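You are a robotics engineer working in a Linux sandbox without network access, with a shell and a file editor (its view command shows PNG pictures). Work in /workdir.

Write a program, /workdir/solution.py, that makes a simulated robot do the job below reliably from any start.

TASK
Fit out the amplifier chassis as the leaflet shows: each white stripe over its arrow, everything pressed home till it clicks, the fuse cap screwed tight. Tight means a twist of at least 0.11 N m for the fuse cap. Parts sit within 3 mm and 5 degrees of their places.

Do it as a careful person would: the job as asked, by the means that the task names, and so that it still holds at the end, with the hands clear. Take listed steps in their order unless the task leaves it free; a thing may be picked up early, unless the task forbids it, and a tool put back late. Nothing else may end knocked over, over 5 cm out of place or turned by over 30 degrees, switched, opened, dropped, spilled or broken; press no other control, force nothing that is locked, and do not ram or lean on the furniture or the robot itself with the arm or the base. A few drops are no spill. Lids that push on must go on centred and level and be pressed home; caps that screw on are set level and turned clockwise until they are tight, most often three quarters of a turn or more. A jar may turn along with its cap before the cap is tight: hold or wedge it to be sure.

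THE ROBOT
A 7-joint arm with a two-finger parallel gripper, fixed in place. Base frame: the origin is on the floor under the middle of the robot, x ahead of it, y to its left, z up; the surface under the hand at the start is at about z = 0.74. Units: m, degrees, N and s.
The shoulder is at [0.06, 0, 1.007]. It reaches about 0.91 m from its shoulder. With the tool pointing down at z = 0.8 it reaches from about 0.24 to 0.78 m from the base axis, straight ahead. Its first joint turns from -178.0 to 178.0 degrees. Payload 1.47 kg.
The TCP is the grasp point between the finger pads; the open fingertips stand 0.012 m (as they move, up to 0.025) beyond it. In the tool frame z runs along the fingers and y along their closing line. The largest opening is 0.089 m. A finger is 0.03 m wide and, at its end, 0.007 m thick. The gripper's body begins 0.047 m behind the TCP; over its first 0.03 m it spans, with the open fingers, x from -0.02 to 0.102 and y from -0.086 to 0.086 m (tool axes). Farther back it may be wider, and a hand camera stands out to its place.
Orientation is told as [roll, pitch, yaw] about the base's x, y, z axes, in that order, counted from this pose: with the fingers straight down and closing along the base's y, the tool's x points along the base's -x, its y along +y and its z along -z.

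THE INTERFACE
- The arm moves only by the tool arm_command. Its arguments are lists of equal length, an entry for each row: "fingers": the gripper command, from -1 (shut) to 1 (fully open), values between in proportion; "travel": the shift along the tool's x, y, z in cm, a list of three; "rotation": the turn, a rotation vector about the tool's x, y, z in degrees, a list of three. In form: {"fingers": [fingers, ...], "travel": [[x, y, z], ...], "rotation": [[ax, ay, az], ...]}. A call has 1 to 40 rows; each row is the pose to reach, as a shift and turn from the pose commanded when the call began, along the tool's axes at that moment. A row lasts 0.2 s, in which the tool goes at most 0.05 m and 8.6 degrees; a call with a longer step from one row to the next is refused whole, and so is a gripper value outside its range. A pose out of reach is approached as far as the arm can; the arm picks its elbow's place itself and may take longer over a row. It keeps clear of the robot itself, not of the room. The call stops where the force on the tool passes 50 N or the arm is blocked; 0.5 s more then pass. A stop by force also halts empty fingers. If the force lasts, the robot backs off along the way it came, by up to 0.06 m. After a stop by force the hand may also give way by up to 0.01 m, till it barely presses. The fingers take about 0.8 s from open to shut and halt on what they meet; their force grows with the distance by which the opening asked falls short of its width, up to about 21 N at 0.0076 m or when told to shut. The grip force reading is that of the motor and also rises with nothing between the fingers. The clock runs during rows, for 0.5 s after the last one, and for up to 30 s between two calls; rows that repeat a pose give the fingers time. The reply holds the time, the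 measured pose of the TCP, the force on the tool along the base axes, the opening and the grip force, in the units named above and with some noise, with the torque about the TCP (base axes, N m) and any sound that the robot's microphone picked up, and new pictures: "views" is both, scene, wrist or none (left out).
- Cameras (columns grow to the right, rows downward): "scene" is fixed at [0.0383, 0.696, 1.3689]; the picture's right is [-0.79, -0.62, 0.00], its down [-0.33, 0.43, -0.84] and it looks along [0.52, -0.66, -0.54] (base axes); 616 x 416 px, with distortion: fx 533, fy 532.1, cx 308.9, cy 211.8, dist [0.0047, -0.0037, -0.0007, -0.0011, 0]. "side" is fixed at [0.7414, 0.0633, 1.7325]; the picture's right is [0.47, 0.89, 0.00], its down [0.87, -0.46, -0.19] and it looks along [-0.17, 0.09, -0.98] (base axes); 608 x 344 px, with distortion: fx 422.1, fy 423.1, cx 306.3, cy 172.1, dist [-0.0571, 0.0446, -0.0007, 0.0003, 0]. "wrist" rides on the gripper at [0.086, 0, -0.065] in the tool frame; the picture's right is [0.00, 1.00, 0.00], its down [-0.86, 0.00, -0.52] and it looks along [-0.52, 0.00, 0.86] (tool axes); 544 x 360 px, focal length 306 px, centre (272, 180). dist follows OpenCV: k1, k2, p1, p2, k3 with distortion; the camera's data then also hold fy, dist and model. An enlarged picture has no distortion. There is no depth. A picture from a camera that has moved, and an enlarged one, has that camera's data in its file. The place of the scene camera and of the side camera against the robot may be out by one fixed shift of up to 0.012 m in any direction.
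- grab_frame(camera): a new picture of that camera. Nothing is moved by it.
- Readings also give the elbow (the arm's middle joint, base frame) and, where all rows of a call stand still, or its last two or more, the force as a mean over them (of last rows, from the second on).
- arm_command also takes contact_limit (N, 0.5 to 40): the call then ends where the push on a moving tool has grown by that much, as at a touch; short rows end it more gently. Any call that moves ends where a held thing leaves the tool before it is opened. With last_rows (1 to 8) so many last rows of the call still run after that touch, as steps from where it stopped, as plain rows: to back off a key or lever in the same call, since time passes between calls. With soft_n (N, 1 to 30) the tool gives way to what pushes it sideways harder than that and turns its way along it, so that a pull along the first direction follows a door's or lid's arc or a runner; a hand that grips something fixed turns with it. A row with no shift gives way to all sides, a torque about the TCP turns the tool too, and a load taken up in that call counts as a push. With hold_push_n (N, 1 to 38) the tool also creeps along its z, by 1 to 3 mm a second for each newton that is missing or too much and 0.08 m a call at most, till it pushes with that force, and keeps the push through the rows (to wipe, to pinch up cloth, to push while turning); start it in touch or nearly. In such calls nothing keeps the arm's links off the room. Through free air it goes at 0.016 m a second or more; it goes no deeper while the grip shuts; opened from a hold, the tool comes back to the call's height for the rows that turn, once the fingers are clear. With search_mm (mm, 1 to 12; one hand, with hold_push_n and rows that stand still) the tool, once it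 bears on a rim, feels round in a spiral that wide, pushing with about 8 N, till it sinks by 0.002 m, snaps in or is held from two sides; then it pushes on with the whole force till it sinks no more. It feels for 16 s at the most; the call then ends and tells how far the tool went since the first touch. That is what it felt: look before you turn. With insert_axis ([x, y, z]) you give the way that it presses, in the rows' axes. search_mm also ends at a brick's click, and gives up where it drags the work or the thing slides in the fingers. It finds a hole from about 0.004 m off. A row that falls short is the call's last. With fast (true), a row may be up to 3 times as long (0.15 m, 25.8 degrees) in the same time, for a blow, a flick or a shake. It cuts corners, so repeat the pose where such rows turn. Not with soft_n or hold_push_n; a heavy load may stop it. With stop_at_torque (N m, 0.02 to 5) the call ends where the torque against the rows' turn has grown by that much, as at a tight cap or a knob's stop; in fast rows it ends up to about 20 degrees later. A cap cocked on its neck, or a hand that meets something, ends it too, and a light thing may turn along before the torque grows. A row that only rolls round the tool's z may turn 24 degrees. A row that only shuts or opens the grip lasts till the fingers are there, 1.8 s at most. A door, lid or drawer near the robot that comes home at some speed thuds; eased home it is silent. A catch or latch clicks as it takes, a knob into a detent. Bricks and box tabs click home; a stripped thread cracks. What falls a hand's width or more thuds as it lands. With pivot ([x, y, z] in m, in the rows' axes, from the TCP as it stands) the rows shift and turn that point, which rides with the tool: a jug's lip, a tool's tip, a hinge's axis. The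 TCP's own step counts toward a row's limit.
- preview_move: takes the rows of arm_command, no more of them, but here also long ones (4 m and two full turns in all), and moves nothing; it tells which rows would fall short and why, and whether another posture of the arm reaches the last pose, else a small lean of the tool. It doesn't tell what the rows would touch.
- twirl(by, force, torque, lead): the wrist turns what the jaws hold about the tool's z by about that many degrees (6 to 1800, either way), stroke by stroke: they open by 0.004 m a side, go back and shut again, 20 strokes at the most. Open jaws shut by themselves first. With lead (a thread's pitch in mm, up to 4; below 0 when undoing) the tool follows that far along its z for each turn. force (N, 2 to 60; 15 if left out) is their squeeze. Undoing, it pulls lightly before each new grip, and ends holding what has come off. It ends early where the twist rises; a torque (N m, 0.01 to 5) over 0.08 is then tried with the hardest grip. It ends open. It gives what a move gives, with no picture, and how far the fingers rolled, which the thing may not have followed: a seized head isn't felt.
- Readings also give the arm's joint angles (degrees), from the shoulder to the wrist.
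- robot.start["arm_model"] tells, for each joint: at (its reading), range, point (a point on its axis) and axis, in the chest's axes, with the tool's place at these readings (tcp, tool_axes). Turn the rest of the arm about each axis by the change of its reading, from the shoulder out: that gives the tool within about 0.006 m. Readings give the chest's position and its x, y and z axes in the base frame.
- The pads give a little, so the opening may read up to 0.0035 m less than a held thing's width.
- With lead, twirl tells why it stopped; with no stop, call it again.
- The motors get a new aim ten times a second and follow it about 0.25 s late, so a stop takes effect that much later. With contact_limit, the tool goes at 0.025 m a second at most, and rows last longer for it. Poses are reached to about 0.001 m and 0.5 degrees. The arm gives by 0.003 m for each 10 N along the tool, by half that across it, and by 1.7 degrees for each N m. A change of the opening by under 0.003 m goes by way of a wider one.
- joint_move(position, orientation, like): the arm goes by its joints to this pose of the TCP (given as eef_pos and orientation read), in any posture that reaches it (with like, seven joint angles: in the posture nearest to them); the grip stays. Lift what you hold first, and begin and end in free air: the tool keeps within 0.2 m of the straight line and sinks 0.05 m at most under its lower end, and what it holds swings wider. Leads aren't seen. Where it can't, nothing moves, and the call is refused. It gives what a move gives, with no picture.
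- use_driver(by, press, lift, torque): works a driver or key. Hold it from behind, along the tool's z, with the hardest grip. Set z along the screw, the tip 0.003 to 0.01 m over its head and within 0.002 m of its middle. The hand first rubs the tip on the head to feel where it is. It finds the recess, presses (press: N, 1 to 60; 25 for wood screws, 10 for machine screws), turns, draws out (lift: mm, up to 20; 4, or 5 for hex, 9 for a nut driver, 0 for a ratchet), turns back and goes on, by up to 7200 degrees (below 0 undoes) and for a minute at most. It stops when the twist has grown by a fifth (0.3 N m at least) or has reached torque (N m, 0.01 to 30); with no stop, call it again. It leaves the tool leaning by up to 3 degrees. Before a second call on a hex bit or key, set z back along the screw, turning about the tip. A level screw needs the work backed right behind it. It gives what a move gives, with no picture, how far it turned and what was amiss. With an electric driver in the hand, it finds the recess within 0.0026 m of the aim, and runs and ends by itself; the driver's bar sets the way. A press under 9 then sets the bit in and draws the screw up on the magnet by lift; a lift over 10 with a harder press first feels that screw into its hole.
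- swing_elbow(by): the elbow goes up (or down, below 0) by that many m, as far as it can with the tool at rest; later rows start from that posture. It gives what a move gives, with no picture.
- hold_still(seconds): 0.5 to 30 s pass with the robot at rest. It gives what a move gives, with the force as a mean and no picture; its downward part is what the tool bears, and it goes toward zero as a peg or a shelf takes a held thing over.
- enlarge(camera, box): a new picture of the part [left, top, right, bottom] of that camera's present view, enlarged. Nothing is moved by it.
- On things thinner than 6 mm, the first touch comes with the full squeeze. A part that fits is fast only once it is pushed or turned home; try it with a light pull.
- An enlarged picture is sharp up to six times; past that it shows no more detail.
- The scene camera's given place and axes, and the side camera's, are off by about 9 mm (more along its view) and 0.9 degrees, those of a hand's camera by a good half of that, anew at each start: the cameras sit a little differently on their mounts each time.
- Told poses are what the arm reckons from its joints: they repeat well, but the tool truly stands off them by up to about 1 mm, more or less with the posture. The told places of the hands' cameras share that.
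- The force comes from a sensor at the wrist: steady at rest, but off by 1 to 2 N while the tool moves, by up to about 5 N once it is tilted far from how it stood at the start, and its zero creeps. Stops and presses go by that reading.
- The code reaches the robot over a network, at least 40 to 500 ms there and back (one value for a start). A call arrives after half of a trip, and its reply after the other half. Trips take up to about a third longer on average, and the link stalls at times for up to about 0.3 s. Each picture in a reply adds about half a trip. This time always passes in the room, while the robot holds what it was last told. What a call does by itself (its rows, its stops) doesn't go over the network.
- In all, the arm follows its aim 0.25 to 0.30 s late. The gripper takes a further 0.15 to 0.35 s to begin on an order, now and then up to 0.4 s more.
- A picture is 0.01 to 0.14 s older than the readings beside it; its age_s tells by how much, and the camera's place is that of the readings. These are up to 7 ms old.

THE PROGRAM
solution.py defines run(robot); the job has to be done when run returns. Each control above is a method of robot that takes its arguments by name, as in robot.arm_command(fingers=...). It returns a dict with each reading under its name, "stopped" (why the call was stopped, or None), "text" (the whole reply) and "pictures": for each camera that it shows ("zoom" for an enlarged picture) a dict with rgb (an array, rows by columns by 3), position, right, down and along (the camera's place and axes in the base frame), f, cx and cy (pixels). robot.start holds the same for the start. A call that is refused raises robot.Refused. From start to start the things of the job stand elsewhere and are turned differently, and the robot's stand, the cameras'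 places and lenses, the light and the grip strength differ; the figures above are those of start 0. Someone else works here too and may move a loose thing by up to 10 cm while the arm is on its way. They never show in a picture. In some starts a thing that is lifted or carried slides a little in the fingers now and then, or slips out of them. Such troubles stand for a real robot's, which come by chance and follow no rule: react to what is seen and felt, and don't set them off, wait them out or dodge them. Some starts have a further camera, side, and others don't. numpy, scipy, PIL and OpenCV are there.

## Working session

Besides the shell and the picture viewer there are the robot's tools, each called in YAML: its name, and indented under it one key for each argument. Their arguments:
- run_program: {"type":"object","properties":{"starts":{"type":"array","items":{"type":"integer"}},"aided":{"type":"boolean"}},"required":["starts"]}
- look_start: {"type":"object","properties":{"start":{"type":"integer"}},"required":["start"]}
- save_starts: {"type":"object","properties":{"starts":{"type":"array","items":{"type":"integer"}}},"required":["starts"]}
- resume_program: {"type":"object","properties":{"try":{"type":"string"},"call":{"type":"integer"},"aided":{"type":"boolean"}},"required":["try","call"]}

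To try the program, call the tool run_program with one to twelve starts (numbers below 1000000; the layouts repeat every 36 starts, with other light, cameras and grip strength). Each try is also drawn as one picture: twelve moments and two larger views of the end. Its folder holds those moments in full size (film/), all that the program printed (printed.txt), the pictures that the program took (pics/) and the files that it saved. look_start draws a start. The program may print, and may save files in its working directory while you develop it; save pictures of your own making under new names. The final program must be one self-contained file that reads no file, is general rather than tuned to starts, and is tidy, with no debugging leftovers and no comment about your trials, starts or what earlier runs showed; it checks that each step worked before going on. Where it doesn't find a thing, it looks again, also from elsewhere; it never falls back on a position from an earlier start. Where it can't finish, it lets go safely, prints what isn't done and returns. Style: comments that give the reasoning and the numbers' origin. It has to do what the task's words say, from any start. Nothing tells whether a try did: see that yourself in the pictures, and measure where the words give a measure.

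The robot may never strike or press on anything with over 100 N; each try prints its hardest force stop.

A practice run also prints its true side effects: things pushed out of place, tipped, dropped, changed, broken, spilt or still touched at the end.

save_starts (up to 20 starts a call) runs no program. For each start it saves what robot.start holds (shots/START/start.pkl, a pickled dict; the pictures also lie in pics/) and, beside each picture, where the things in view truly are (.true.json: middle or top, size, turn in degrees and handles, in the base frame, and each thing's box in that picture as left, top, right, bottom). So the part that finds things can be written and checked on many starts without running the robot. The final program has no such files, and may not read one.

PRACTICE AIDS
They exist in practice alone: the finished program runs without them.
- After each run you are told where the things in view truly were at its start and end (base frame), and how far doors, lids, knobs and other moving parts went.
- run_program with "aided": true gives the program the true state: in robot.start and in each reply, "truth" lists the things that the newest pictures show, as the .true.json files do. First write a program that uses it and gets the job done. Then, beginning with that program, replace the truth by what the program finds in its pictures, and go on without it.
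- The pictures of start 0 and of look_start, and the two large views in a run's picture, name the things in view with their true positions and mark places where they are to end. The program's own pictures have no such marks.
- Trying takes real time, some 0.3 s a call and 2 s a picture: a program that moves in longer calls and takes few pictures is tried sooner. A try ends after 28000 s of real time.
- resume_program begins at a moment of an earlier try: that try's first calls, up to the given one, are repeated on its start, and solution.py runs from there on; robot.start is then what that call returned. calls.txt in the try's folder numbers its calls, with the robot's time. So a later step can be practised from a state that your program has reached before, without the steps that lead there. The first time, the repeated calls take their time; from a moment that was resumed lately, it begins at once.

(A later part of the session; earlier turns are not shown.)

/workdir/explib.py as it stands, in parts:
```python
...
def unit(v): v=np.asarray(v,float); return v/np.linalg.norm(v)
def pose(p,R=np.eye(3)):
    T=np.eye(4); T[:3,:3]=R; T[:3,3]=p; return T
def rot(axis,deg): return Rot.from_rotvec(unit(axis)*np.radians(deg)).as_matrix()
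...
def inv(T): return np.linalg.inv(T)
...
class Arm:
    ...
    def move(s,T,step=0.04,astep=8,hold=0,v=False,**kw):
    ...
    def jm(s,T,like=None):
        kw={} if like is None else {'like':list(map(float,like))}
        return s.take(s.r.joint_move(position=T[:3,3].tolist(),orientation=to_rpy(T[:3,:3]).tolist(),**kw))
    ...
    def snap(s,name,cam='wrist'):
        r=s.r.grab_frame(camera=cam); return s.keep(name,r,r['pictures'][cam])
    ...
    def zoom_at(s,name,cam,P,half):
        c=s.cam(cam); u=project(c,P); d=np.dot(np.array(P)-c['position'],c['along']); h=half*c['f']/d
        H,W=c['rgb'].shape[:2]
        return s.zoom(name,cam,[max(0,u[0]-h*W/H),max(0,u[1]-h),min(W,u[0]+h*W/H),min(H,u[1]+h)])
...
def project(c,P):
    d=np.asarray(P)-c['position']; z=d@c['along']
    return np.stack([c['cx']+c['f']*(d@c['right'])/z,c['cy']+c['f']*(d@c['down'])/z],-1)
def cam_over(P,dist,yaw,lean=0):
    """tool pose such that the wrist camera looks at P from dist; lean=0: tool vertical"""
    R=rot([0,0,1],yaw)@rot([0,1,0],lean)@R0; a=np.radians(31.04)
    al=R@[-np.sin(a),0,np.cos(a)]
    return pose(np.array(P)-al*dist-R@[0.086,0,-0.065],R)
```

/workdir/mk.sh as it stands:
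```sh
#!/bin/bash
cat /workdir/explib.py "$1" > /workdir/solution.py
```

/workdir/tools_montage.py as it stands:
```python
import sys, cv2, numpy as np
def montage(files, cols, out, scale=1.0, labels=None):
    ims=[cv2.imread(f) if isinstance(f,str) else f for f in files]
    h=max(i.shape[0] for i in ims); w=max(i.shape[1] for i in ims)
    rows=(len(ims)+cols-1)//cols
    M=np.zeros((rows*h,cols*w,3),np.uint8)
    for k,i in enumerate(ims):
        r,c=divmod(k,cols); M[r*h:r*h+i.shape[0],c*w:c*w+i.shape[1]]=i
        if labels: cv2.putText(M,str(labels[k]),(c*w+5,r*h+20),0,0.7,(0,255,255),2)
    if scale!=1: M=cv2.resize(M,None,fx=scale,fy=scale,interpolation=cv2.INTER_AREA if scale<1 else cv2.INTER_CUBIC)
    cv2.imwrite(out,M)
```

```bash
cd /workdir; d=$(ls -d runs/* | tail -1); cat $d/printed.txt; cat > showg.py <<'E'
import sys,pickle,glob
from explib import *
from tools_montage import montage
d=sys.argv[1]; ims=[]
for n in ['g_y_open','g_y_shut','g_x_shut','g_x_15','g_x_32','g_x_45','g_x_60','g_x_89','g_x_all']:
    k=pickle.load(open(f'{d}/{n}.pkl','rb')); p=k['pic']; im=np.ascontiguousarray(p['rgb'][:,:,::-1]); T=k['T']
    im=(255*(im/255.)**0.6).astype(np.uint8)
    ax=0 if '_y_' in n else 1
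    for i in range(-12,13,2):
        for j in range(-24,5,2):
            v=np.zeros(3); v[ax]=i*0.01; v[2]=j*0.01
            u=project(p,T[:3,3]+T[:3,:3]@v); cv2.circle(im,(int(u[0]),int(u[1])),3 if i==0 and j==0 else 1,(0,0,255) if i==0 and j==0 else (0,255,0),-1)
    ims.append(im)
montage(ims,3,'tmp/a.png')
E
python3 showg.py $d
```

```text
[0.4264 0.1998 0.962 ]
{'stopped': None, 'text': 'every row is in reach', 'every row is in reach': '', 'truth': [{'name': 'amplifier chassis', 'centre': [0.56, 0.103, 0.798], 'size': [0.32, 0.174, 0.116], 'yaw': -90.0, 'tilt': 0, 'foot_top_z': [0.74, 0.856]}, {'name': 'fuse', 'centre': [0.42, 0.318, 0.759], 'size': [0.006, 0.006, 0.032], 'yaw': 87.0, 'tilt': 0, 'foot_top_z': [0.743, 0.775]}, {'name': 'short valve', 'centre': [0.434, -0.044, 0.755], 'size': [0.032, 0.032, 0.071], 'yaw': -2.0, 'tilt': 93, 'foot_top_z': [0.735, 0.776]}, {'name': 'short valve', 'centre': [0.37, 0.227, 0.776], 'size': [0.032, 0.032, 0.071], 'yaw': 93.0, 'tilt': 0, 'foot_top_z': [0.74, 0.811]}, {'name': 'tall valve', 'centre': [0.712, 0.389, 0.756], 'size': [0.032, 0.032, 0.093], 'yaw': -100.0, 'tilt': 91, 'foot_top_z': [0.739, 0.772]}, {'name': 'tall valve', 'centre': [0.354, -0.148, 0.755], 'size': [0.032, 0.032, 0.093], 'yaw': 87.0, 'tilt': 91, 'foot_top_z': [0.736, 0.775]}, {'name': 'rectifier valve', 'centre': [0.706, 0.042, 0.756], 'size': [0.032, 0.032, 0.083], 'yaw': -5.0, 'tilt': 91, 'foot_top_z': [0.738, 0.773]}, {'name': 'capacitor can', 'centre': [0.554, -0.14, 0.787], 'size': [0.034, 0.034, 0.084], 'yaw': -114.0, 'tilt': 0, 'foot_top_z': [0.744, 0.829]}, {'name': 'valve shield', 'centre': [0.38, 0.097, 0.779], 'size': [0.04, 0.04, 0.078], 'yaw': 4.0, 'tilt': 0, 'foot_top_z': [0.74, 0.818]}, {'name': 'fuse cap', 'centre': [0.439, 0.019, 0.752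], 'size': [0.025, 0.024, 0.025], 'yaw': -149.0, 'tilt': 0, 'foot_top_z': [0.74, 0.765]}, {'name': 'valve stand', 'centre': [0.554, -0.14, 0.749], 'size': [0.054, 0.27, 0.018], 'yaw': -92.0, 'tilt': 0, 'foot_top_z': [0.74, 0.758]}, {'name': 'valve stand', 'centre': [0.52, 0.313, 0.749], 'size': [0.054, 0.27, 0.018], 'yaw': -93.0, 'tilt': 0, 'foot_top_z': [0.74, 0.758]}], 'pictures': {}}
MOVE clock: 2.5 | eef_pos: [0.3997, 0.2341, 0.9541] | orientation: [32.9, -0.1, 38.1] | contact_force: [0.4, 0.6, 0.1] | wrist_torque: [-0.09, 0.04, 0.06] | width: 0.0888 | grip_force: 0.1 | joint angles: [115.9, -61.4, -78.3, 125.4, -28.5, 70.6, -163.5] | elbow: [0.2159, -0.2041, 1.157] | joints allow a turn about the tool's z of: [360.0, -40.0] | chest position: [-0.0, 0.0, 1.0071] | chest axes: [[1.0, 0.0001, 0.0], [-0.0001, 1.0, 0.0], [0.0, 0.0, 1.0]]
GRIP -1 0.0 15.3 [0.0, 0.6, 0.1] None
MOVE clock: 8.8 | eef_pos: [0.3998, 0.2341, 0.955] | orientation: [0.0, 32.8, -52.1] | contact_force: [0.0, 0.4, 0.5] | wrist_torque: [-0.09, -0.03, 0.03] | width: 0.0 | grip_force: 14.8 | joint angles: [108.9, -35.3, -80.2, 126.8, -2.3, 63.9, -94.8] | elbow: [0.161, -0.137, 1.251] | joints allow a turn about the tool's z of: [290.0, -130.0] | chest position: [-0.0, 0.0, 1.0071] | chest axes: [[1.0, 0.0, 0.0], [0.0, 1.0, 0.0], [0.0, 0.0, 1.0]]
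GRIP -0.6629213483146068 0.0149 0.0 [0.1, 0.6, 0.3] None
GRIP -0.2808988764044943 0.0321 0.0 [0.0, 0.3, 0.1] None
GRIP 0.011235955056179803 0.0448 0.1 [0.2, 0.5, 0.2] None
GRIP 0.348314606741573 0.0599 0.1 [0.1, 0.3, 0.0] None
GRIP 1.0 0.0888 0.1 [0.2, 0.5, 0.3] None
23.970569610595703
```

View /workdir/tmp/a.png

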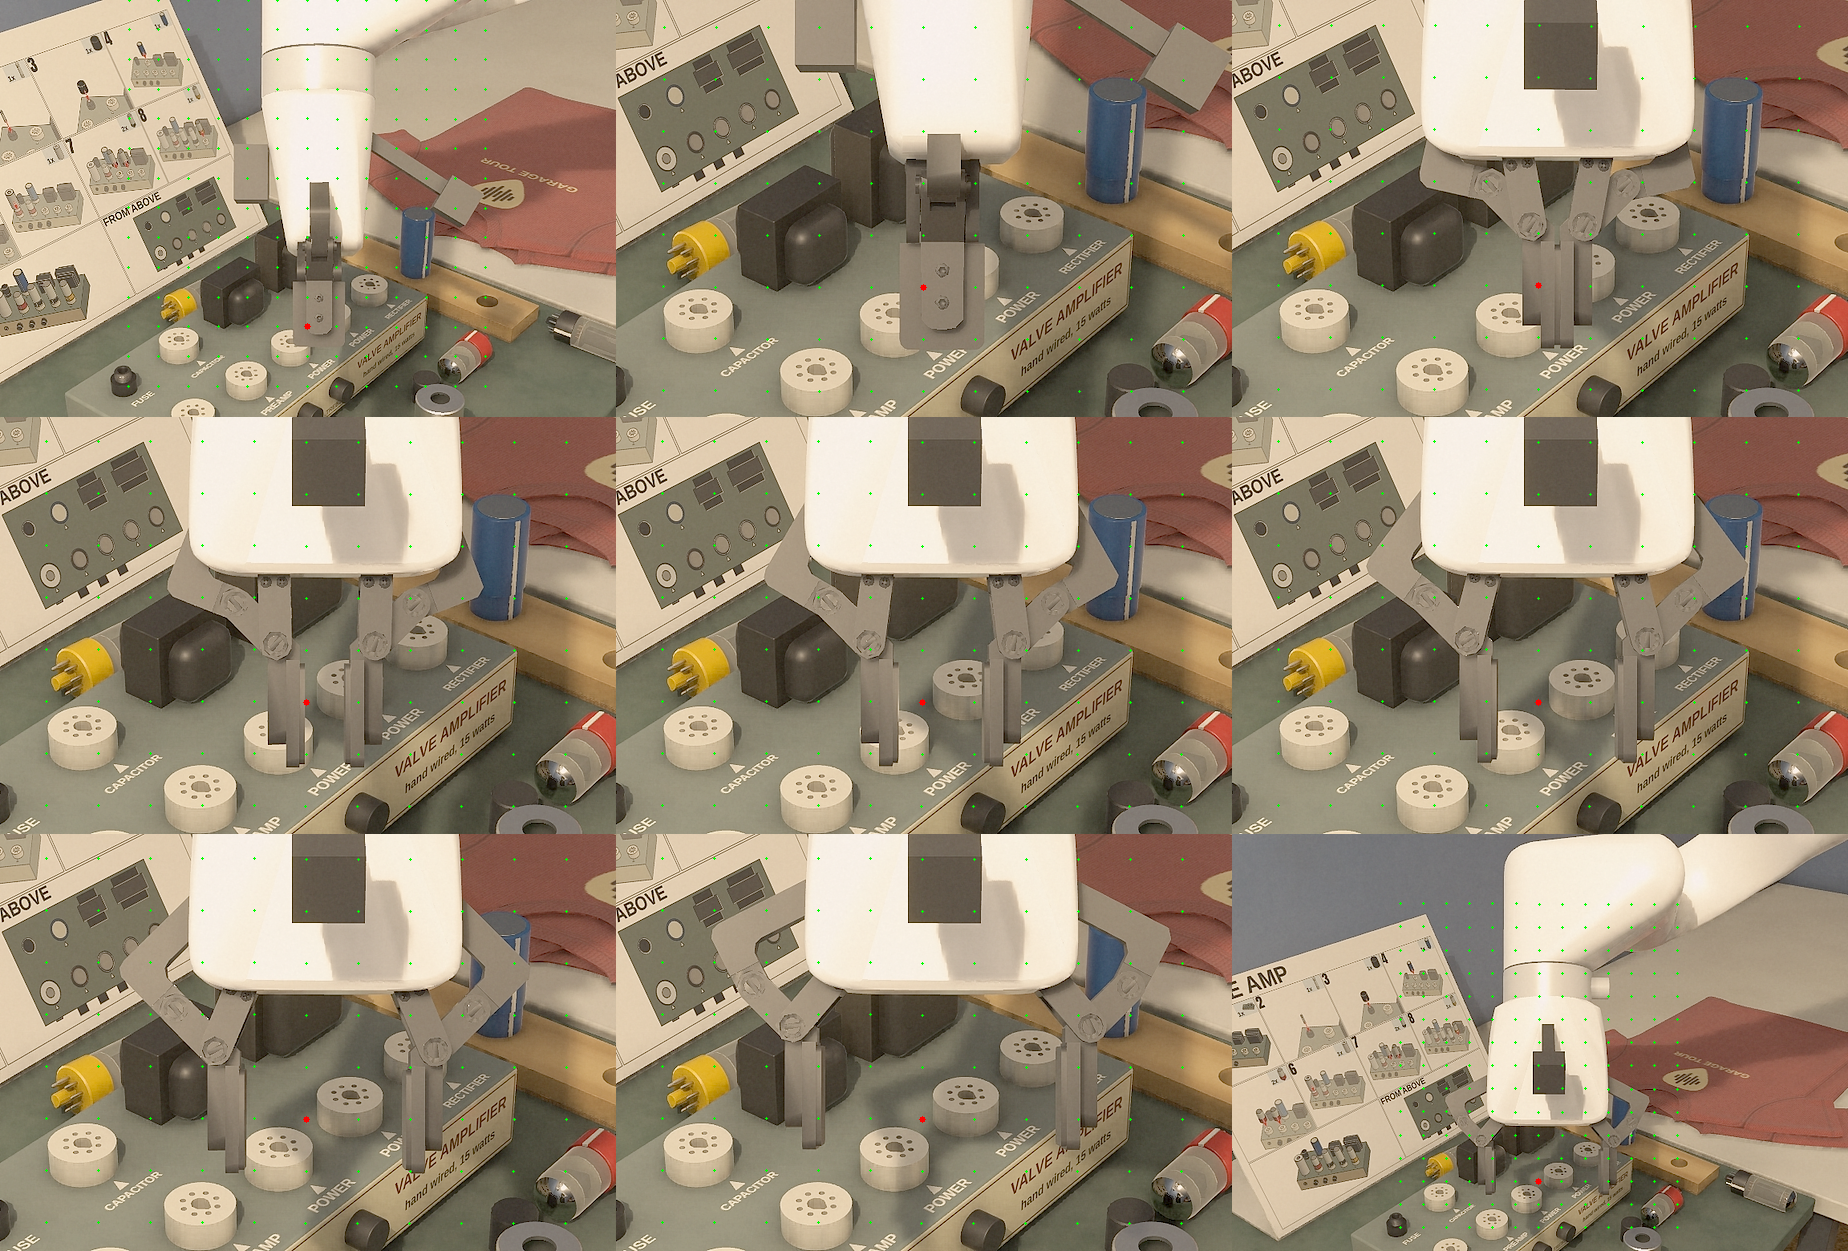

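```bash
cd /workdir; cat > exp/e2.py <<'E'
def run(robot):
    t0=time.time()
    a=Arm(robot)
    C=np.array([0.565,0.103,0.80])
    for k,(yaw,lean,d) in enumerate([(0,0,0.30),(0,20,0.28),(60,10,0.3),(120,10,0.3),(180,15,0.30),(240,10,0.3),(300,10,0.3)]):
        T=cam_over(C,d,yaw,lean)
        try: a.jm(T)
        except robot.Refused as e: print(k,e); continue
        robot.hold_still(seconds=0.5)
        a.snap('c%d'%k); a.zoom_at('c%da'%k,'wrist',C+[0,0.08,0],0.075); a.zoom_at('c%db'%k,'wrist',C+[0,-0.08,0],0.075)
        print(k,a.q)
    a.jm(cam_over([0.59,0.23,0.81],0.2,0,0)); a.zoom_at('holder','wrist',[0.605,0.225,0.81],0.025);a.zoom_at('sock','wrist',[0.53,0.225,0.81],0.025)
    a.move(cam_over([0.59,0.23,0.81],0.2,0,25)); a.zoom_at('holder2','wrist',[0.605,0.225,0.81],0.025);a.zoom_at('sock2','wrist',[0.53,0.225,0.81],0.025)
    a.move(cam_over([0.44,0.318,0.76],0.25,0,0)); a.zoom_at('fuse','wrist',[0.42,0.318,0.76],0.03);a.zoom_at('hole','wrist',[0.49,0.315,0.76],0.03); a.zoom_at('short','wrist',[0.37,0.227,0.78],0.04)
    a.zoom_at('s_holder','scene',[0.605,0.225,0.81],0.04); a.zoom_at('s_short','scene',[0.37,0.227,0.78],0.05);a.zoom_at('s_fuse','scene',[0.42,0.318,0.76],0.04); a.zoom_at('s_shield','scene',[0.38,0.097,0.779],0.055)
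    a.zoom_at('s_tall','scene',[0.712,0.389,0.756],0.05)
    print(time.time()-t0)
E
./mk.sh exp/e2.py
```

```text
(no output)
```

run_program:
  starts: [0]

```text
start 0: the program ran to its end; ended at 47 s after 50 calls; force stops 0; side effects: none; picture: runs/005_start0/film.png
truly, at the start (base frame, m): amplifier chassis middle [0.56, 0.103, 0.798], turned -90.0 degrees; fuse middle [0.42, 0.318, 0.759], turned 87.0 degrees; short valve middle [0.434, -0.044, 0.755], turned -2.0 degrees; short valve middle [0.37, 0.227, 0.776], turned 93.0 degrees; tall valve middle [0.712, 0.389, 0.756], turned -100.0 degrees; tall valve middle [0.354, -0.148, 0.755], turned 87.0 degrees; rectifier valve middle [0.706, 0.042, 0.756], turned -5.0 degrees; capacitor can middle [0.554, -0.14, 0.787], turned -114.0 degrees; valve shield middle [0.38, 0.097, 0.779], turned 4.0 degrees; fuse cap middle [0.439, 0.019, 0.752], turned -149.0 degrees; valve stand middle [0.554, -0.14, 0.749], turned -92.0 degrees; valve stand middle [0.52, 0.313, 0.749], turned -93.0 degrees
truly, at the end (base frame, m): amplifier chassis middle [0.56, 0.103, 0.798], turned -90.0 degrees; fuse middle [0.42, 0.318, 0.759], turned 87.0 degrees; short valve middle [0.434, -0.044, 0.755], turned -2.0 degrees; short valve middle [0.37, 0.227, 0.776], turned 93.0 degrees; tall valve middle [0.712, 0.389, 0.756], turned -100.0 degrees; tall valve middle [0.354, -0.148, 0.755], turned 87.0 degrees; rectifier valve middle [0.706, 0.042, 0.756], turned -5.0 degrees; capacitor can middle [0.554, -0.14, 0.787], turned -114.0 degrees; valve shield middle [0.38, 0.097, 0.779], turned 4.0 degrees; fuse cap middle [0.439, 0.019, 0.752], turned -149.0 degrees; valve stand middle [0.52, 0.313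, 0.749], turned -93.0 degrees; blue power lead middle [0.445, 0.531, 0.742]; blue power plug middle [0.558, 0.505, 0.746], turned -90.0 degrees; blue power plug middle [0.558, 0.557, 0.746], turned -90.0 degrees; red patch lead middle [0.427, 0.642, 0.743]; red patch plug middle [0.553, 0.616, 0.747], turned -90.0 degrees
0 [ 102.6  -32.2  -75.2  116.2  -32.2   75.8 -141.1]
1 [ -27.8   38.8   57.6   75.2  -23.2  100.4 -152.4]
2 [ 20.8   8.7  -9.4 100.   -6.5  78.2 133. ]
3 [  4.8   7.4   7.4 103.4 -11.2  66.7  76.2]
4 [  2.8   0.1   9.4 115.4  -3.9  49.8  14.3]
5 [  0.7   7.2  11.3 104.7   7.   61.9 -51.3]
6 [  -2.6    8.4   14.6  101.2    7.8   73.9 -110.5]
50.61628222465515
```

```bash
cd /workdir; d=$(ls -d runs/* | tail -1); cat > mont.py <<'E'
import sys,glob
from tools_montage import montage
import os
d=sys.argv[1]
if d=='.': d=sorted(glob.glob('/workdir/runs/*'))[-1]
names=sys.argv[4:]
fs=[]
for n in names: fs+=sorted(glob.glob(f'{d}/{n}.png'))
montage(fs,int(sys.argv[2]),sys.argv[3],labels=[os.path.basename(f)[:-4] for f in fs])
E
python3 mont.py . 3 tmp/a.png holder holder2 sock sock2 fuse hole short 's_*'; python3 mont.py . 3 tmp/b.png 'c0*' 'c1*' 'c3*' 'c4*'
```

```text
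(no output)
```

View /workdir/tmp/a.png

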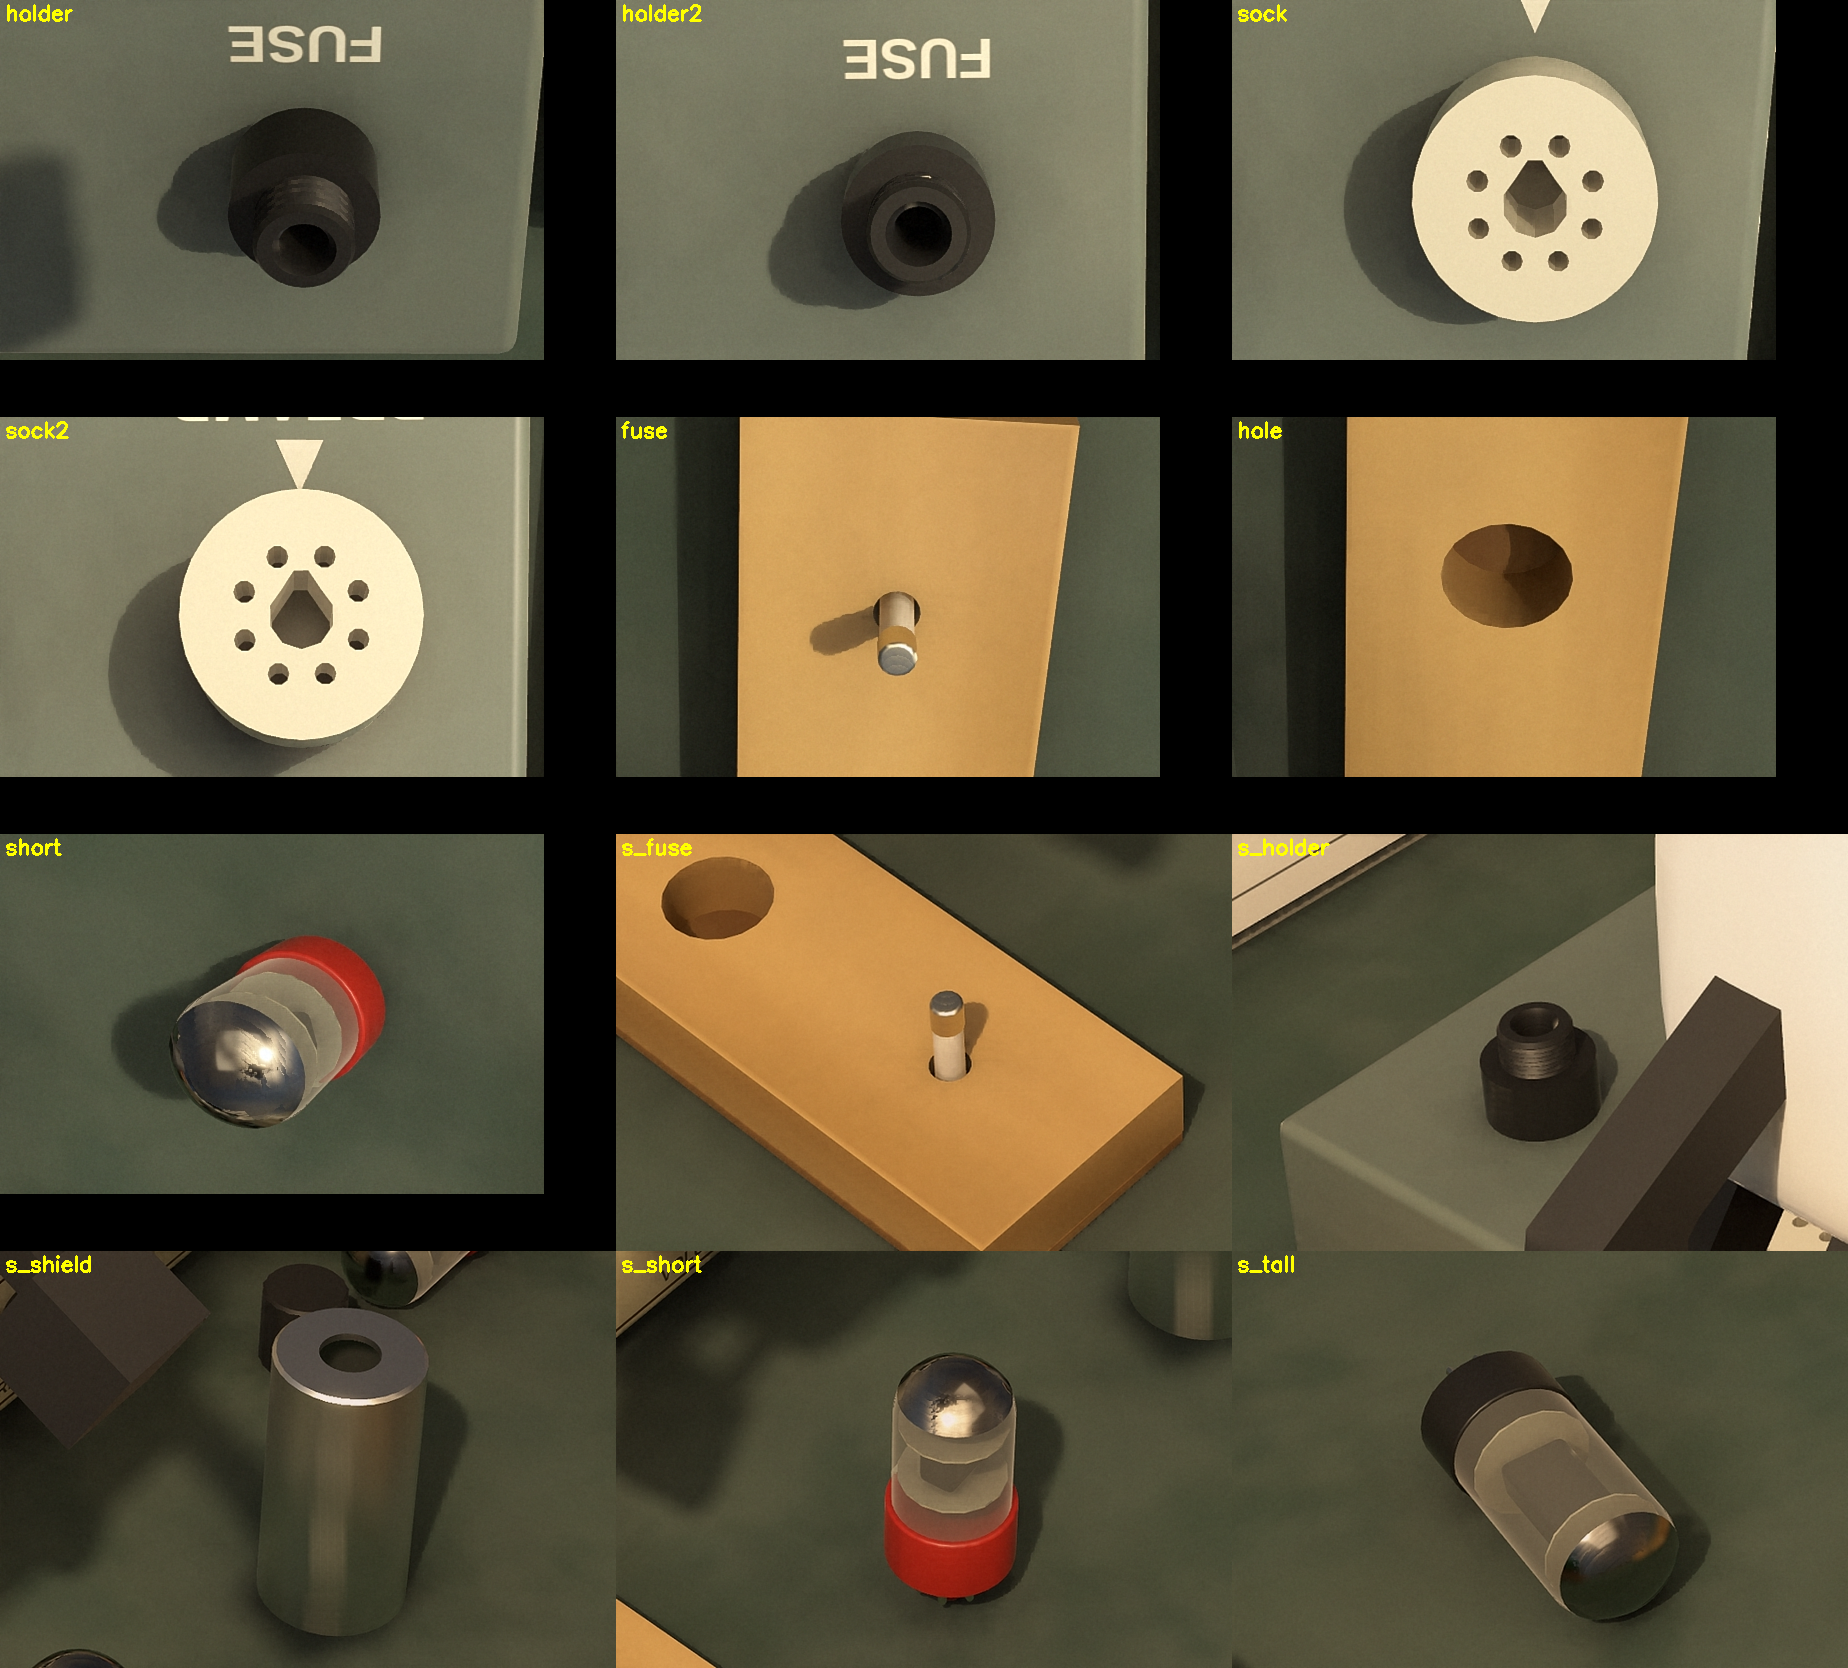

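View /workdir/tmp/b.png

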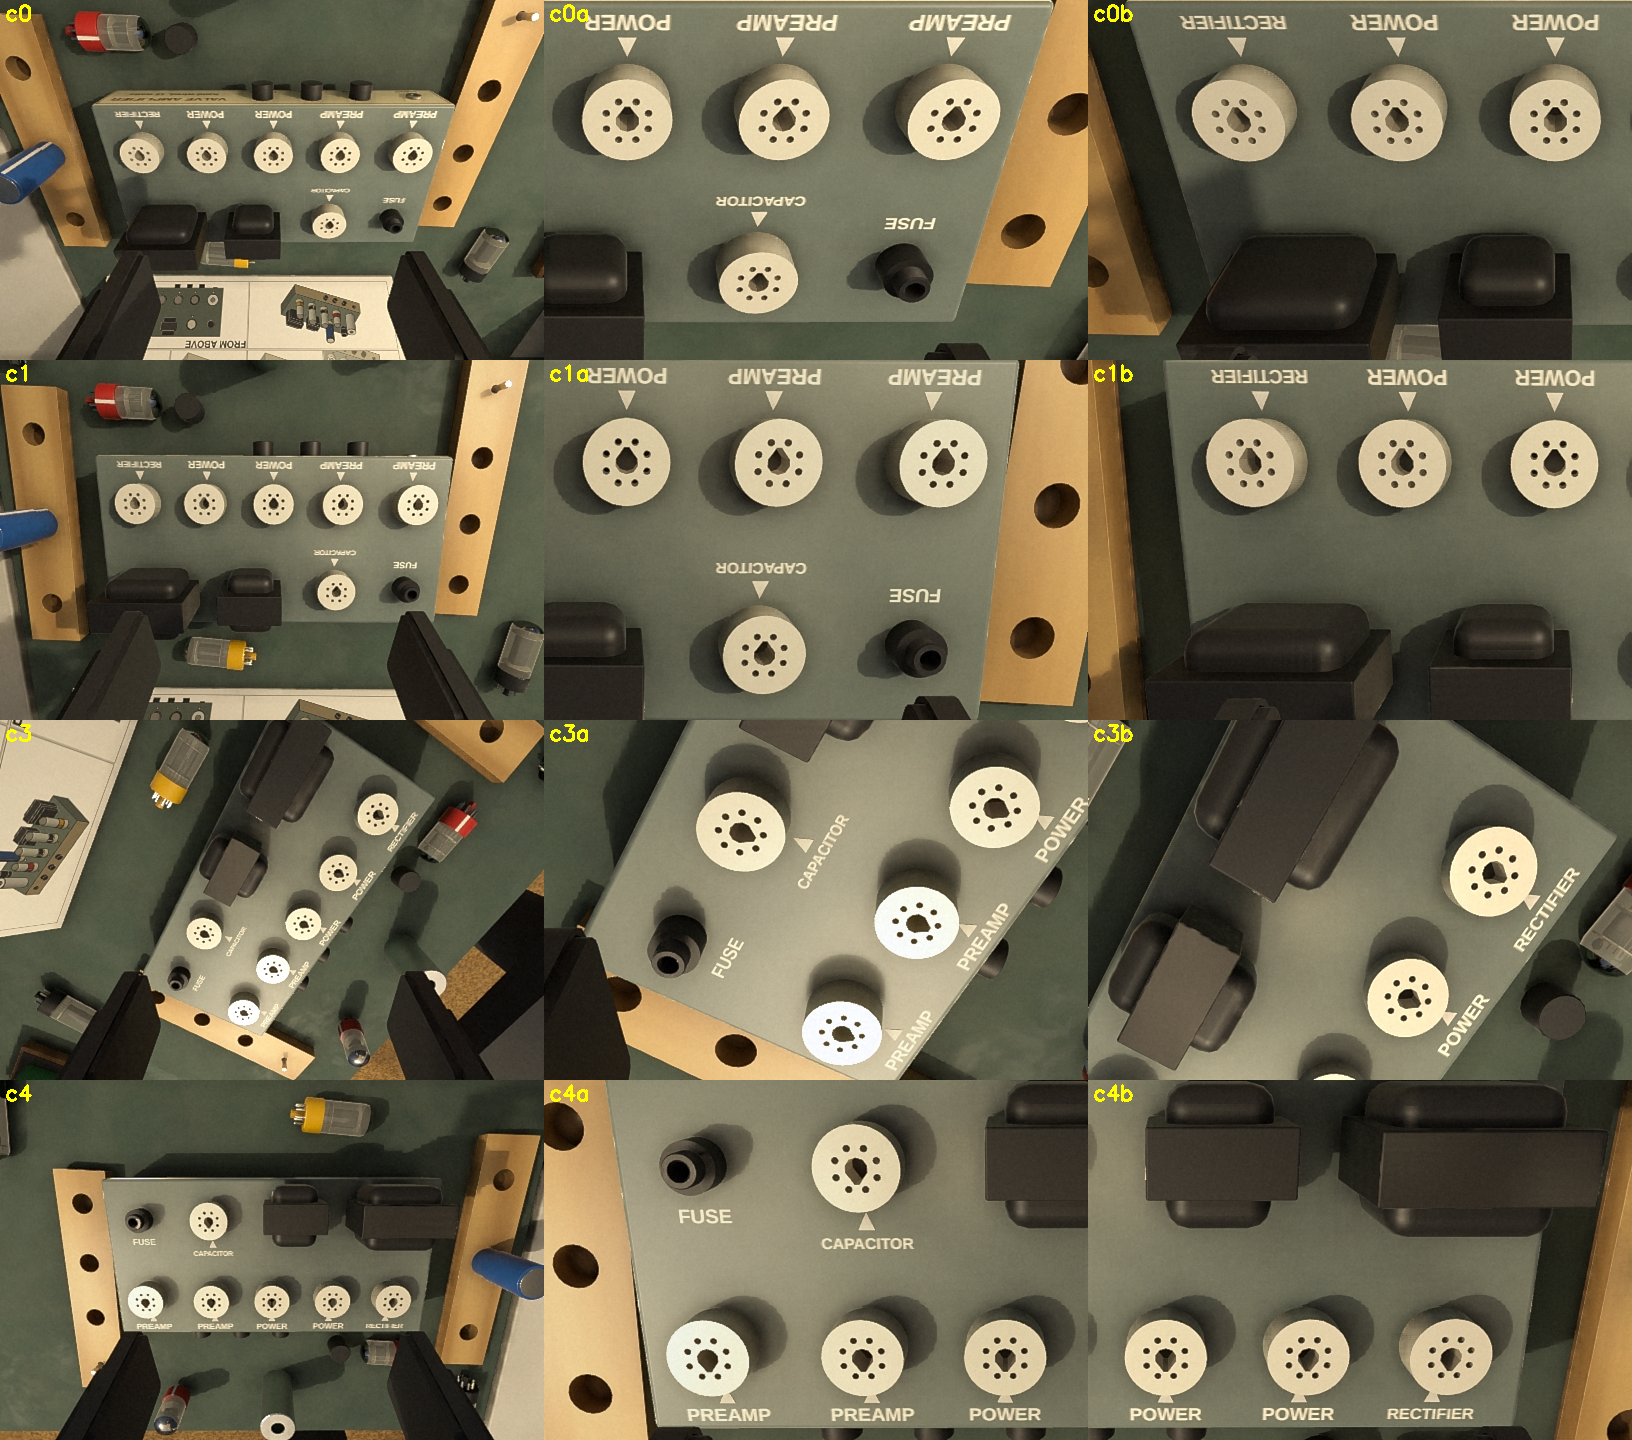

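```bash
cd /workdir; cat > ba.py <<'E'
import pickle,glob
from explib import *
from scipy.optimize import least_squares
d='runs/005_start0/'
def camT(p): return pose(p['position'],np.c_[p['right'],p['down'],p['along']])
def sockets(p):
    g=cv2.cvtColor(p['rgb'],cv2.COLOR_RGB2GRAY); out=[]
    m=(g>165).astype(np.uint8)
    cs,h=cv2.findContours(m,cv2.RETR_CCOMP,cv2.CHAIN_APPROX_NONE)
    for i,c in enumerate(cs):
        if h[0][i][3]!=-1: continue
        ch=[cs[j] for j in range(len(cs)) if h[0][j][3]==i and cv2.contourArea(cs[j])>6]
        if len(ch)!=9: continue
        ch.sort(key=cv2.contourArea); pts=[]
        for k in ch[:8]:
            M=cv2.moments(k); pts.append([M['m10']/M['m00'],M['m01']/M['m00']])
        out.append(np.array(pts))
    return out
def back(p,u,z):
    r=p['along']+np.outer((u[:,0]-p['cx'])/p['f'],p['right'])+np.outer((u[:,1]-p['cy'])/p['f'],p['down'])
    return p['position']+r*((z-p['position'][2])/r[:,2])[:,None]
obs=[]
S0=np.array([[0.53,0.23],[0.53,0.166],[0.53,0.105],[0.53,0.045],[0.53,-0.015],[0.61,0.166]])
for f in sorted(glob.glob(d+'c?[ab].pkl'))+[d+'sock.pkl',d+'sock2.pkl']:
    k=pickle.load(open(f,'rb')); p=k['pic']
    for s in sockets(p):
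        W=back(p,s,0.805); c=W.mean(0); j=np.argmin(np.linalg.norm(S0-c[:2],axis=1))
        ang=np.degrees(np.arctan2(*(W-c)[:,1::-1].T)); idx=np.round((ang-22.5)/45).astype(int)%8
        obs.append((p,j,s,idx)); #print(f,j,c)
print(len(obs))
def model(x):
    X=pose(x[:3],Rot.from_rotvec(x[3:6]).as_matrix()); return X,x[6:18].reshape(6,2),x[18],x[19],x[20],x[21:23],x[23]
def res(x,fix):
    X,S,z,r,a,off,fs=model(x); o=[]
    for p,j,s,idx in obs:
        C=camT(p)@X; an=np.radians(22.5+45*idx)+a
        P=np.c_[S[j,0]+r*np.cos(an),S[j,1]+r*np.sin(an),np.full(8,z)]
        Q=(P-C[:3,3])@C[:3,:3]
        o.append((np.c_[p['cx']+p['f']*(1+fs)*Q[:,0]/Q[:,2],p['cy']+p['f']*(1+fs)*Q[:,1]/Q[:,2]]+off-s).ravel()*Q[0,2]/p['f']*1000)
    return np.r_[np.concatenate(o),fix*x[23]*1e5,(x[21:23]+0.5)*1e3]
for fix in(1,0):
    r=least_squares(res,np.r_[np.zeros(6),S0.ravel(),0.805,0.009,0,0,0,0],args=(fix,),x_scale='jac')
    X,S,z,rr,a,off,fs=model(r.x); print('rms mm',np.sqrt(np.mean(r.fun**2)),r.x[:3]*1000,np.degrees(r.x[3:6]),z,rr,np.degrees(a),off,fs)
    print(S,(S-S[2])@rot([0,0,1],np.degrees(a))[:2,:2]*1000)
    if fix: np.save('tmp/X0.npy',X); print(np.round(r.fun[:-3].reshape(-1,8,2).mean(1),2).T)
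E
python3 ba.py
```

```text
45
rms mm 5.403829320676725 [-15.3459 -25.917   91.2163] [-5.6316  3.559  -3.6355] 0.8006414997545891 0.006404935652605265 4.047714242690149 [-0.5 -0.5] -1.8196082085948575e-06
[[0.5364 0.1989]
 [0.5348 0.1447]
 [0.5378 0.1015]
 [0.5413 0.0584]
 [0.5448 0.0156]
 [0.5931 0.1482]] [[  5.4983  97.2902]
 [  0.0407  43.3016]
 [  0.       0.    ]
 [  0.4532 -43.1682]
 [  0.8937 -86.1168]
 [ 58.423   42.7371]]
[[  0.5    7.69   0.89   1.78   0.99  -0.1   -1.25   2.35  10.37   3.3    1.59 -23.08   1.53  -0.9   -3.93  -3.79   0.53   0.65   1.8    1.73   0.76   0.43   1.86   2.47   3.72   1.21   1.24  -7.49
   -0.25   0.52   1.27  -1.06  -0.04   1.72  -1.97  -0.56   0.36   0.44  -0.38   1.69   0.52  10.76   0.51  -0.24 -20.58]
 [ -2.23   5.38  -0.05   0.33  -0.04   0.02   0.09   3.2    8.2    2.74   2.72 -25.1    2.69   3.2    3.66   2.66  -1.5   -1.02   0.64   1.16   0.11   0.3   -0.11   1.1    1.39   1.48   1.84  -2.42
    2.4    0.67   1.47  -0.1    2.42   1.48  -7.47  -5.31  -1.39   1.33   1.72   1.55   1.96  -2.95  -1.63   0.58  -7.59]]
rms mm 1.9020350334819485 [  7.8109  10.673  226.2855] [13.9499 -6.8567 31.0527] 0.8040362907599281 0.007465492175331938 -32.65653816370735 [-0.5 -0.5] -0.7586311895942197
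[[0.6037 0.219 ]
 [0.5662 0.1694]
 [0.5378 0.1215]
 [0.5081 0.0747]
 [0.4806 0.0282]
 [0.6283 0.1292]] [[   2.8559  117.6805]
 [  -1.9146   55.6875]
 [   0.        0.    ]
 [   0.2606  -55.4125]
 [   2.2317 -109.3562]
 [  72.0661   55.4068]]
```

```bash
cd /workdir; sed -i 's/obs.append((p,j,s,idx)); #print(f,j,c)/ok=len(set(idx))==8 and np.ptp(np.linalg.norm(W-c,axis=1))<0.001\n        print(f,j,c,ok,np.linalg.norm(W-c,axis=1).mean())\n        if ok: obs.append((p,j,s,idx))/' ba.py; sed -i 's/S0=np.array(.*/S0=np.array([[0.53,0.23],[0.53,0.166],[0.53,0.105],[0.53,0.045],[0.53,-0.015],[0.61,0.166]])+[0.005,0]/' ba.py; python3 ba.py
```

```text
runs/005_start0/c0a.pkl 5 [0.617  0.1636 0.805 ] True 0.008831561390929228
runs/005_start0/c0a.pkl 0 [0.5355 0.2316 0.805 ] True 0.008832666614148747
runs/005_start0/c0a.pkl 2 [0.5358 0.1045 0.805 ] True 0.008846689350311465
runs/005_start0/c0a.pkl 1 [0.5357 0.1655 0.805 ] True 0.008849647017489512
runs/005_start0/c0b.pkl 2 [0.5358 0.1044 0.805 ] True 0.008869922877005327
runs/005_start0/c0b.pkl 3 [0.536  0.0433 0.805 ] True 0.008862110648457568
runs/005_start0/c0b.pkl 4 [ 0.5361 -0.0179  0.805 ] True 0.00886436535899247
runs/005_start0/c1a.pkl 5 [0.6132 0.1635 0.805 ] True 0.008797454255724802
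runs/005_start0/c1a.pkl 0 [0.5323 0.231  0.805 ] True 0.008785667453742525
runs/005_start0/c1a.pkl 1 [0.5324 0.1654 0.805 ] True 0.008787556810778587
runs/005_start0/c1a.pkl 2 [0.5325 0.1048 0.805 ] True 0.00879620625130676
runs/005_start0/c1a.pkl 0 [0.5819 0.2856 0.805 ] False 0.022492663514997874
runs/005_start0/c1b.pkl 2 [0.5325 0.1048 0.805 ] True 0.008781497170673905
runs/005_start0/c1b.pkl 3 [0.5326 0.0442 0.805 ] True 0.008785446491590954
runs/005_start0/c1b.pkl 4 [ 0.5327 -0.0165  0.805 ] True 0.00878971458502396
runs/005_start0/c2a.pkl 0 [0.5307 0.2357 0.805 ] True 0.008798881441157723
runs/005_start0/c2a.pkl 5 [0.6117 0.168  0.805 ] True 0.008782555750821389
runs/005_start0/c2a.pkl 1 [0.5307 0.17   0.805 ] True 0.008793806165573343
runs/005_start0/c2b.pkl 2 [0.5308 0.1092 0.805 ] True 0.008801663818057408
runs/005_start0/c2b.pkl 3 [0.5308 0.0485 0.805 ] True 0.008814714885380976
runs/005_start0/c2b.pkl 4 [ 0.5308 -0.0122  0.805 ] True 0.008818348250269609
runs/005_start0/c3a.pkl 5 [0.606  0.1679 0.805 ] True 0.00881108089419353
runs/005_start0/c3a.pkl 2 [0.525  0.1092 0.805 ] True 0.008839440944655368
runs/005_start0/c3b.pkl 3 [0.5251 0.0483 0.805 ] True 0.008802808052752638
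runs/005_start0/c3b.pkl 4 [ 0.5251 -0.0124  0.805 ] True 0.008795942127304258
runs/005_start0/c4a.pkl 2 [0.5232 0.1038 0.805 ] True 0.008806420931309107
runs/005_start0/c4a.pkl 1 [0.523  0.1645 0.805 ] True 0.008812307017844734
runs/005_start0/c4a.pkl 0 [0.523  0.2303 0.805 ] True 0.008822149955669151
runs/005_start0/c4a.pkl 5 [0.604  0.1625 0.805 ] True 0.00878938713571736
runs/005_start0/c4b.pkl 3 [0.5232 0.0432 0.805 ] True 0.00879459386755711
runs/005_start0/c4b.pkl 2 [0.5231 0.1039 0.805 ] True 0.008801607681872443
runs/005_start0/c4b.pkl 4 [ 0.5233 -0.0175  0.805 ] True 0.008788069015640616
runs/005_start0/c5a.pkl 1 [0.5254 0.1598 0.805 ] True 0.008838864149015972
runs/005_start0/c5a.pkl 5 [0.6065 0.1578 0.805 ] True 0.008815938877513904
runs/005_start0/c5a.pkl 0 [0.5254 0.2256 0.805 ] True 0.008807604998110162
runs/005_start0/c5b.pkl 4 [ 0.5253 -0.0227  0.805 ] True 0.008786113463101786
runs/005_start0/c5b.pkl 3 [0.5254 0.0381 0.805 ] True 0.008812415625721028
runs/005_start0/c5b.pkl 2 [0.5254 0.0989 0.805 ] True 0.008820743397619249
runs/005_start0/c6a.pkl 2 [0.5312 0.0995 0.805 ] True 0.008789571014836302
runs/005_start0/c6a.pkl 5 [0.612  0.1583 0.805 ] True 0.008792113146468493
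runs/005_start0/c6a.pkl 1 [0.5312 0.1603 0.805 ] True 0.00876870385487133
runs/005_start0/c6a.pkl 0 [0.5312 0.226  0.805 ] True 0.008794046524588145
runs/005_start0/c6b.pkl 4 [ 0.5313 -0.022   0.805 ] True 0.008817030312045155
runs/005_start0/c6b.pkl 3 [0.5313 0.0388 0.805 ] True 0.008807408329268965
runs/005_start0/sock2.pkl 0 [0.5314 0.2298 0.805 ] True 0.008801908979307355
44
rms mm 0.11984251641043325 [-1.0176 -2.9367 -5.1361] [-0.0055  0.0959 -0.0387] 0.8122412841339883 0.008699987007191845 0.10929993948769129 [-0.5 -0.5] -1.2265402335620153e-09
[[ 0.5283  0.2292]
 [ 0.5284  0.1642]
 [ 0.5286  0.1042]
 [ 0.5287  0.0441]
 [ 0.5288 -0.0159]
 [ 0.6085  0.1623]] [[  -0.0129  125.0093]
 [  -0.0327   60.0233]
 [   0.        0.    ]
 [   0.0039  -60.0313]
 [   0.0081 -120.0641]
 [  80.0023   58.0183]]
[[ 0.04  0.07  0.09  0.09  0.18  0.22  0.29 -0.22 -0.22 -0.16 -0.16 -0.22 -0.24 -0.26  0.11  0.05  0.11  0.09  0.07 -0.    0.1   0.12  0.08  0.11 -0.12 -0.07 -0.07 -0.11 -0.05 -0.04 -0.08 -0.
  -0.04 -0.05  0.1   0.1   0.07  0.02  0.07 -0.    0.04 -0.07 -0.06  0.01]
 [-0.04  0.04 -0.08 -0.03 -0.07 -0.15 -0.18 -0.03 -0.01 -0.03 -0.03 -0.04 -0.05 -0.06  0.11  0.16  0.1   0.11  0.07  0.01  0.07 -0.02  0.03 -0.03 -0.05 -0.04 -0.04  0.01 -0.06 -0.07 -0.04 -0.01
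  -0.04  0.04 -0.29 -0.19 -0.09  0.19  0.23  0.15  0.07  0.2   0.22 -0.04]]
rms mm 0.1197024161644999 [-0.9659 -2.835  -4.6634] [ 0.0162  0.0864 -0.0152] 0.8122377129331307 0.008701726221191065 0.08421358933850974 [-0.5 -0.5] -0.0019363272744204465
[[ 0.5284  0.2292]
 [ 0.5285  0.1642]
 [ 0.5286  0.1042]
 [ 0.5287  0.0441]
 [ 0.5288 -0.0159]
 [ 0.6085  0.1623]] [[  -0.0135  125.0364]
 [  -0.0336   60.0383]
 [   0.        0.    ]
 [   0.0028  -60.046 ]
 [   0.0072 -120.0919]
 [  80.0206   58.0332]]
```

```bash
cd /workdir; cat > ov.py <<'E'
import pickle,glob
from explib import *
from tools_montage import montage
d='runs/005_start0/'
X=np.load('tmp/X0.npy')
def camT(p): return pose(p['position'],np.c_[p['right'],p['down'],p['along']])
def proj(p,P,X=X):
    C=camT(p)@X; Q=(np.atleast_2d(P)-C[:3,3])@C[:3,:3]
    return np.c_[p['cx']-.5+p['f']*Q[:,0]/Q[:,2],p['cy']-.5+p['f']*Q[:,1]/Q[:,2]]
def ray(p,u):
    C=camT(p)@X; return C[:3,3],unit(C[:3,:3]@[(u[0]-p['cx']+.5)/p['f'],(u[1]-p['cy']+.5)/p['f'],1])
def tri(*pu):
    A=np.zeros((3,3));b=np.zeros(3)
    for p,u in pu:
        o,r=ray(p,u); M=np.eye(3)-np.outer(r,r); A+=M; b+=M@o
    return np.linalg.solve(A,b)
L=lambda n,d=d:pickle.load(open(d+n+'.pkl','rb'))['pic']
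CH=pose([0.5686,0.1043,0.74],rot([0,0,1],-90+0.11))
def circ(c,r,n=48): a=np.linspace(0,2*np.pi,n); return np.array(c)+r*np.c_[np.cos(a),np.sin(a),0*a]
def box(x0,x1,y0,y1,z0,z1):
    return [np.array([[x0,y0,z],[x1,y0,z],[x1,y1,z],[x0,y1,z],[x0,y0,z]]) for z in(z0,z1)]+[np.array([[x,y,z0],[x,y,z1]]) for x in(x0,x1) for y in(y0,y1)]
def draw(p,curves,T=np.eye(4),s=2,X=X,g=0.6):
    im=cv2.resize((255*(p['rgb'][:,:,::-1]/255.)**g).astype(np.uint8),None,fx=s,fy=s,interpolation=cv2.INTER_CUBIC)
    for c in curves:
        u=(proj(p,c@T[:3,:3].T+T[:3,3],X)+.5)*s-.5; cv2.polylines(im,[(u*16).astype(np.int32)],False,(0,0,255),1,cv2.LINE_AA,4)
    return im
if __name__=='__main__':
    h1,h2=L('holder'),L('holder2')
    print(inv(CH)@np.r_[tri((h1,(305,249)),(h2,(919-616,234)),(L('c4a'),(679-544,1170-1080)),(L('c3a'),(667-544,964-720))),1])
    print('arrow tip',inv(CH)@np.r_[tri((L('sock'),(1535-1232,33)),(L('c4a'),(727-544,1393-1080)),(L('c3a'),(886-544,1030-720))),1])
    cv=[circ([-0.122,0.04,0.080],0.007),circ([-0.122,0.04,0.080],0.0045),circ([-0.122,0.04,0.07],0.011),circ([-0.122,0.04,0.055],0.011)]
    cv+=[circ([-0.125,-0.04,z],0.0165) for z in(0.055,0.072)]+box(-.16,.16,-.08,.08,0,0.055)+box(-0.01,0.04,0.028,0.052,0.055,0.1)+box(0.07,0.15,0.025,0.055,0.055,0.116)
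    montage([draw(L(n),cv,CH,s=1.7) for n in['holder','c3a','c0','c3','c4','c1']],2,'tmp/a.png')
E
python3 ov.py
```

```text
[-0.1251  0.0403  0.0765  1.    ]
arrow tip [-0.1242 -0.0613  0.0596  1.    ]
```

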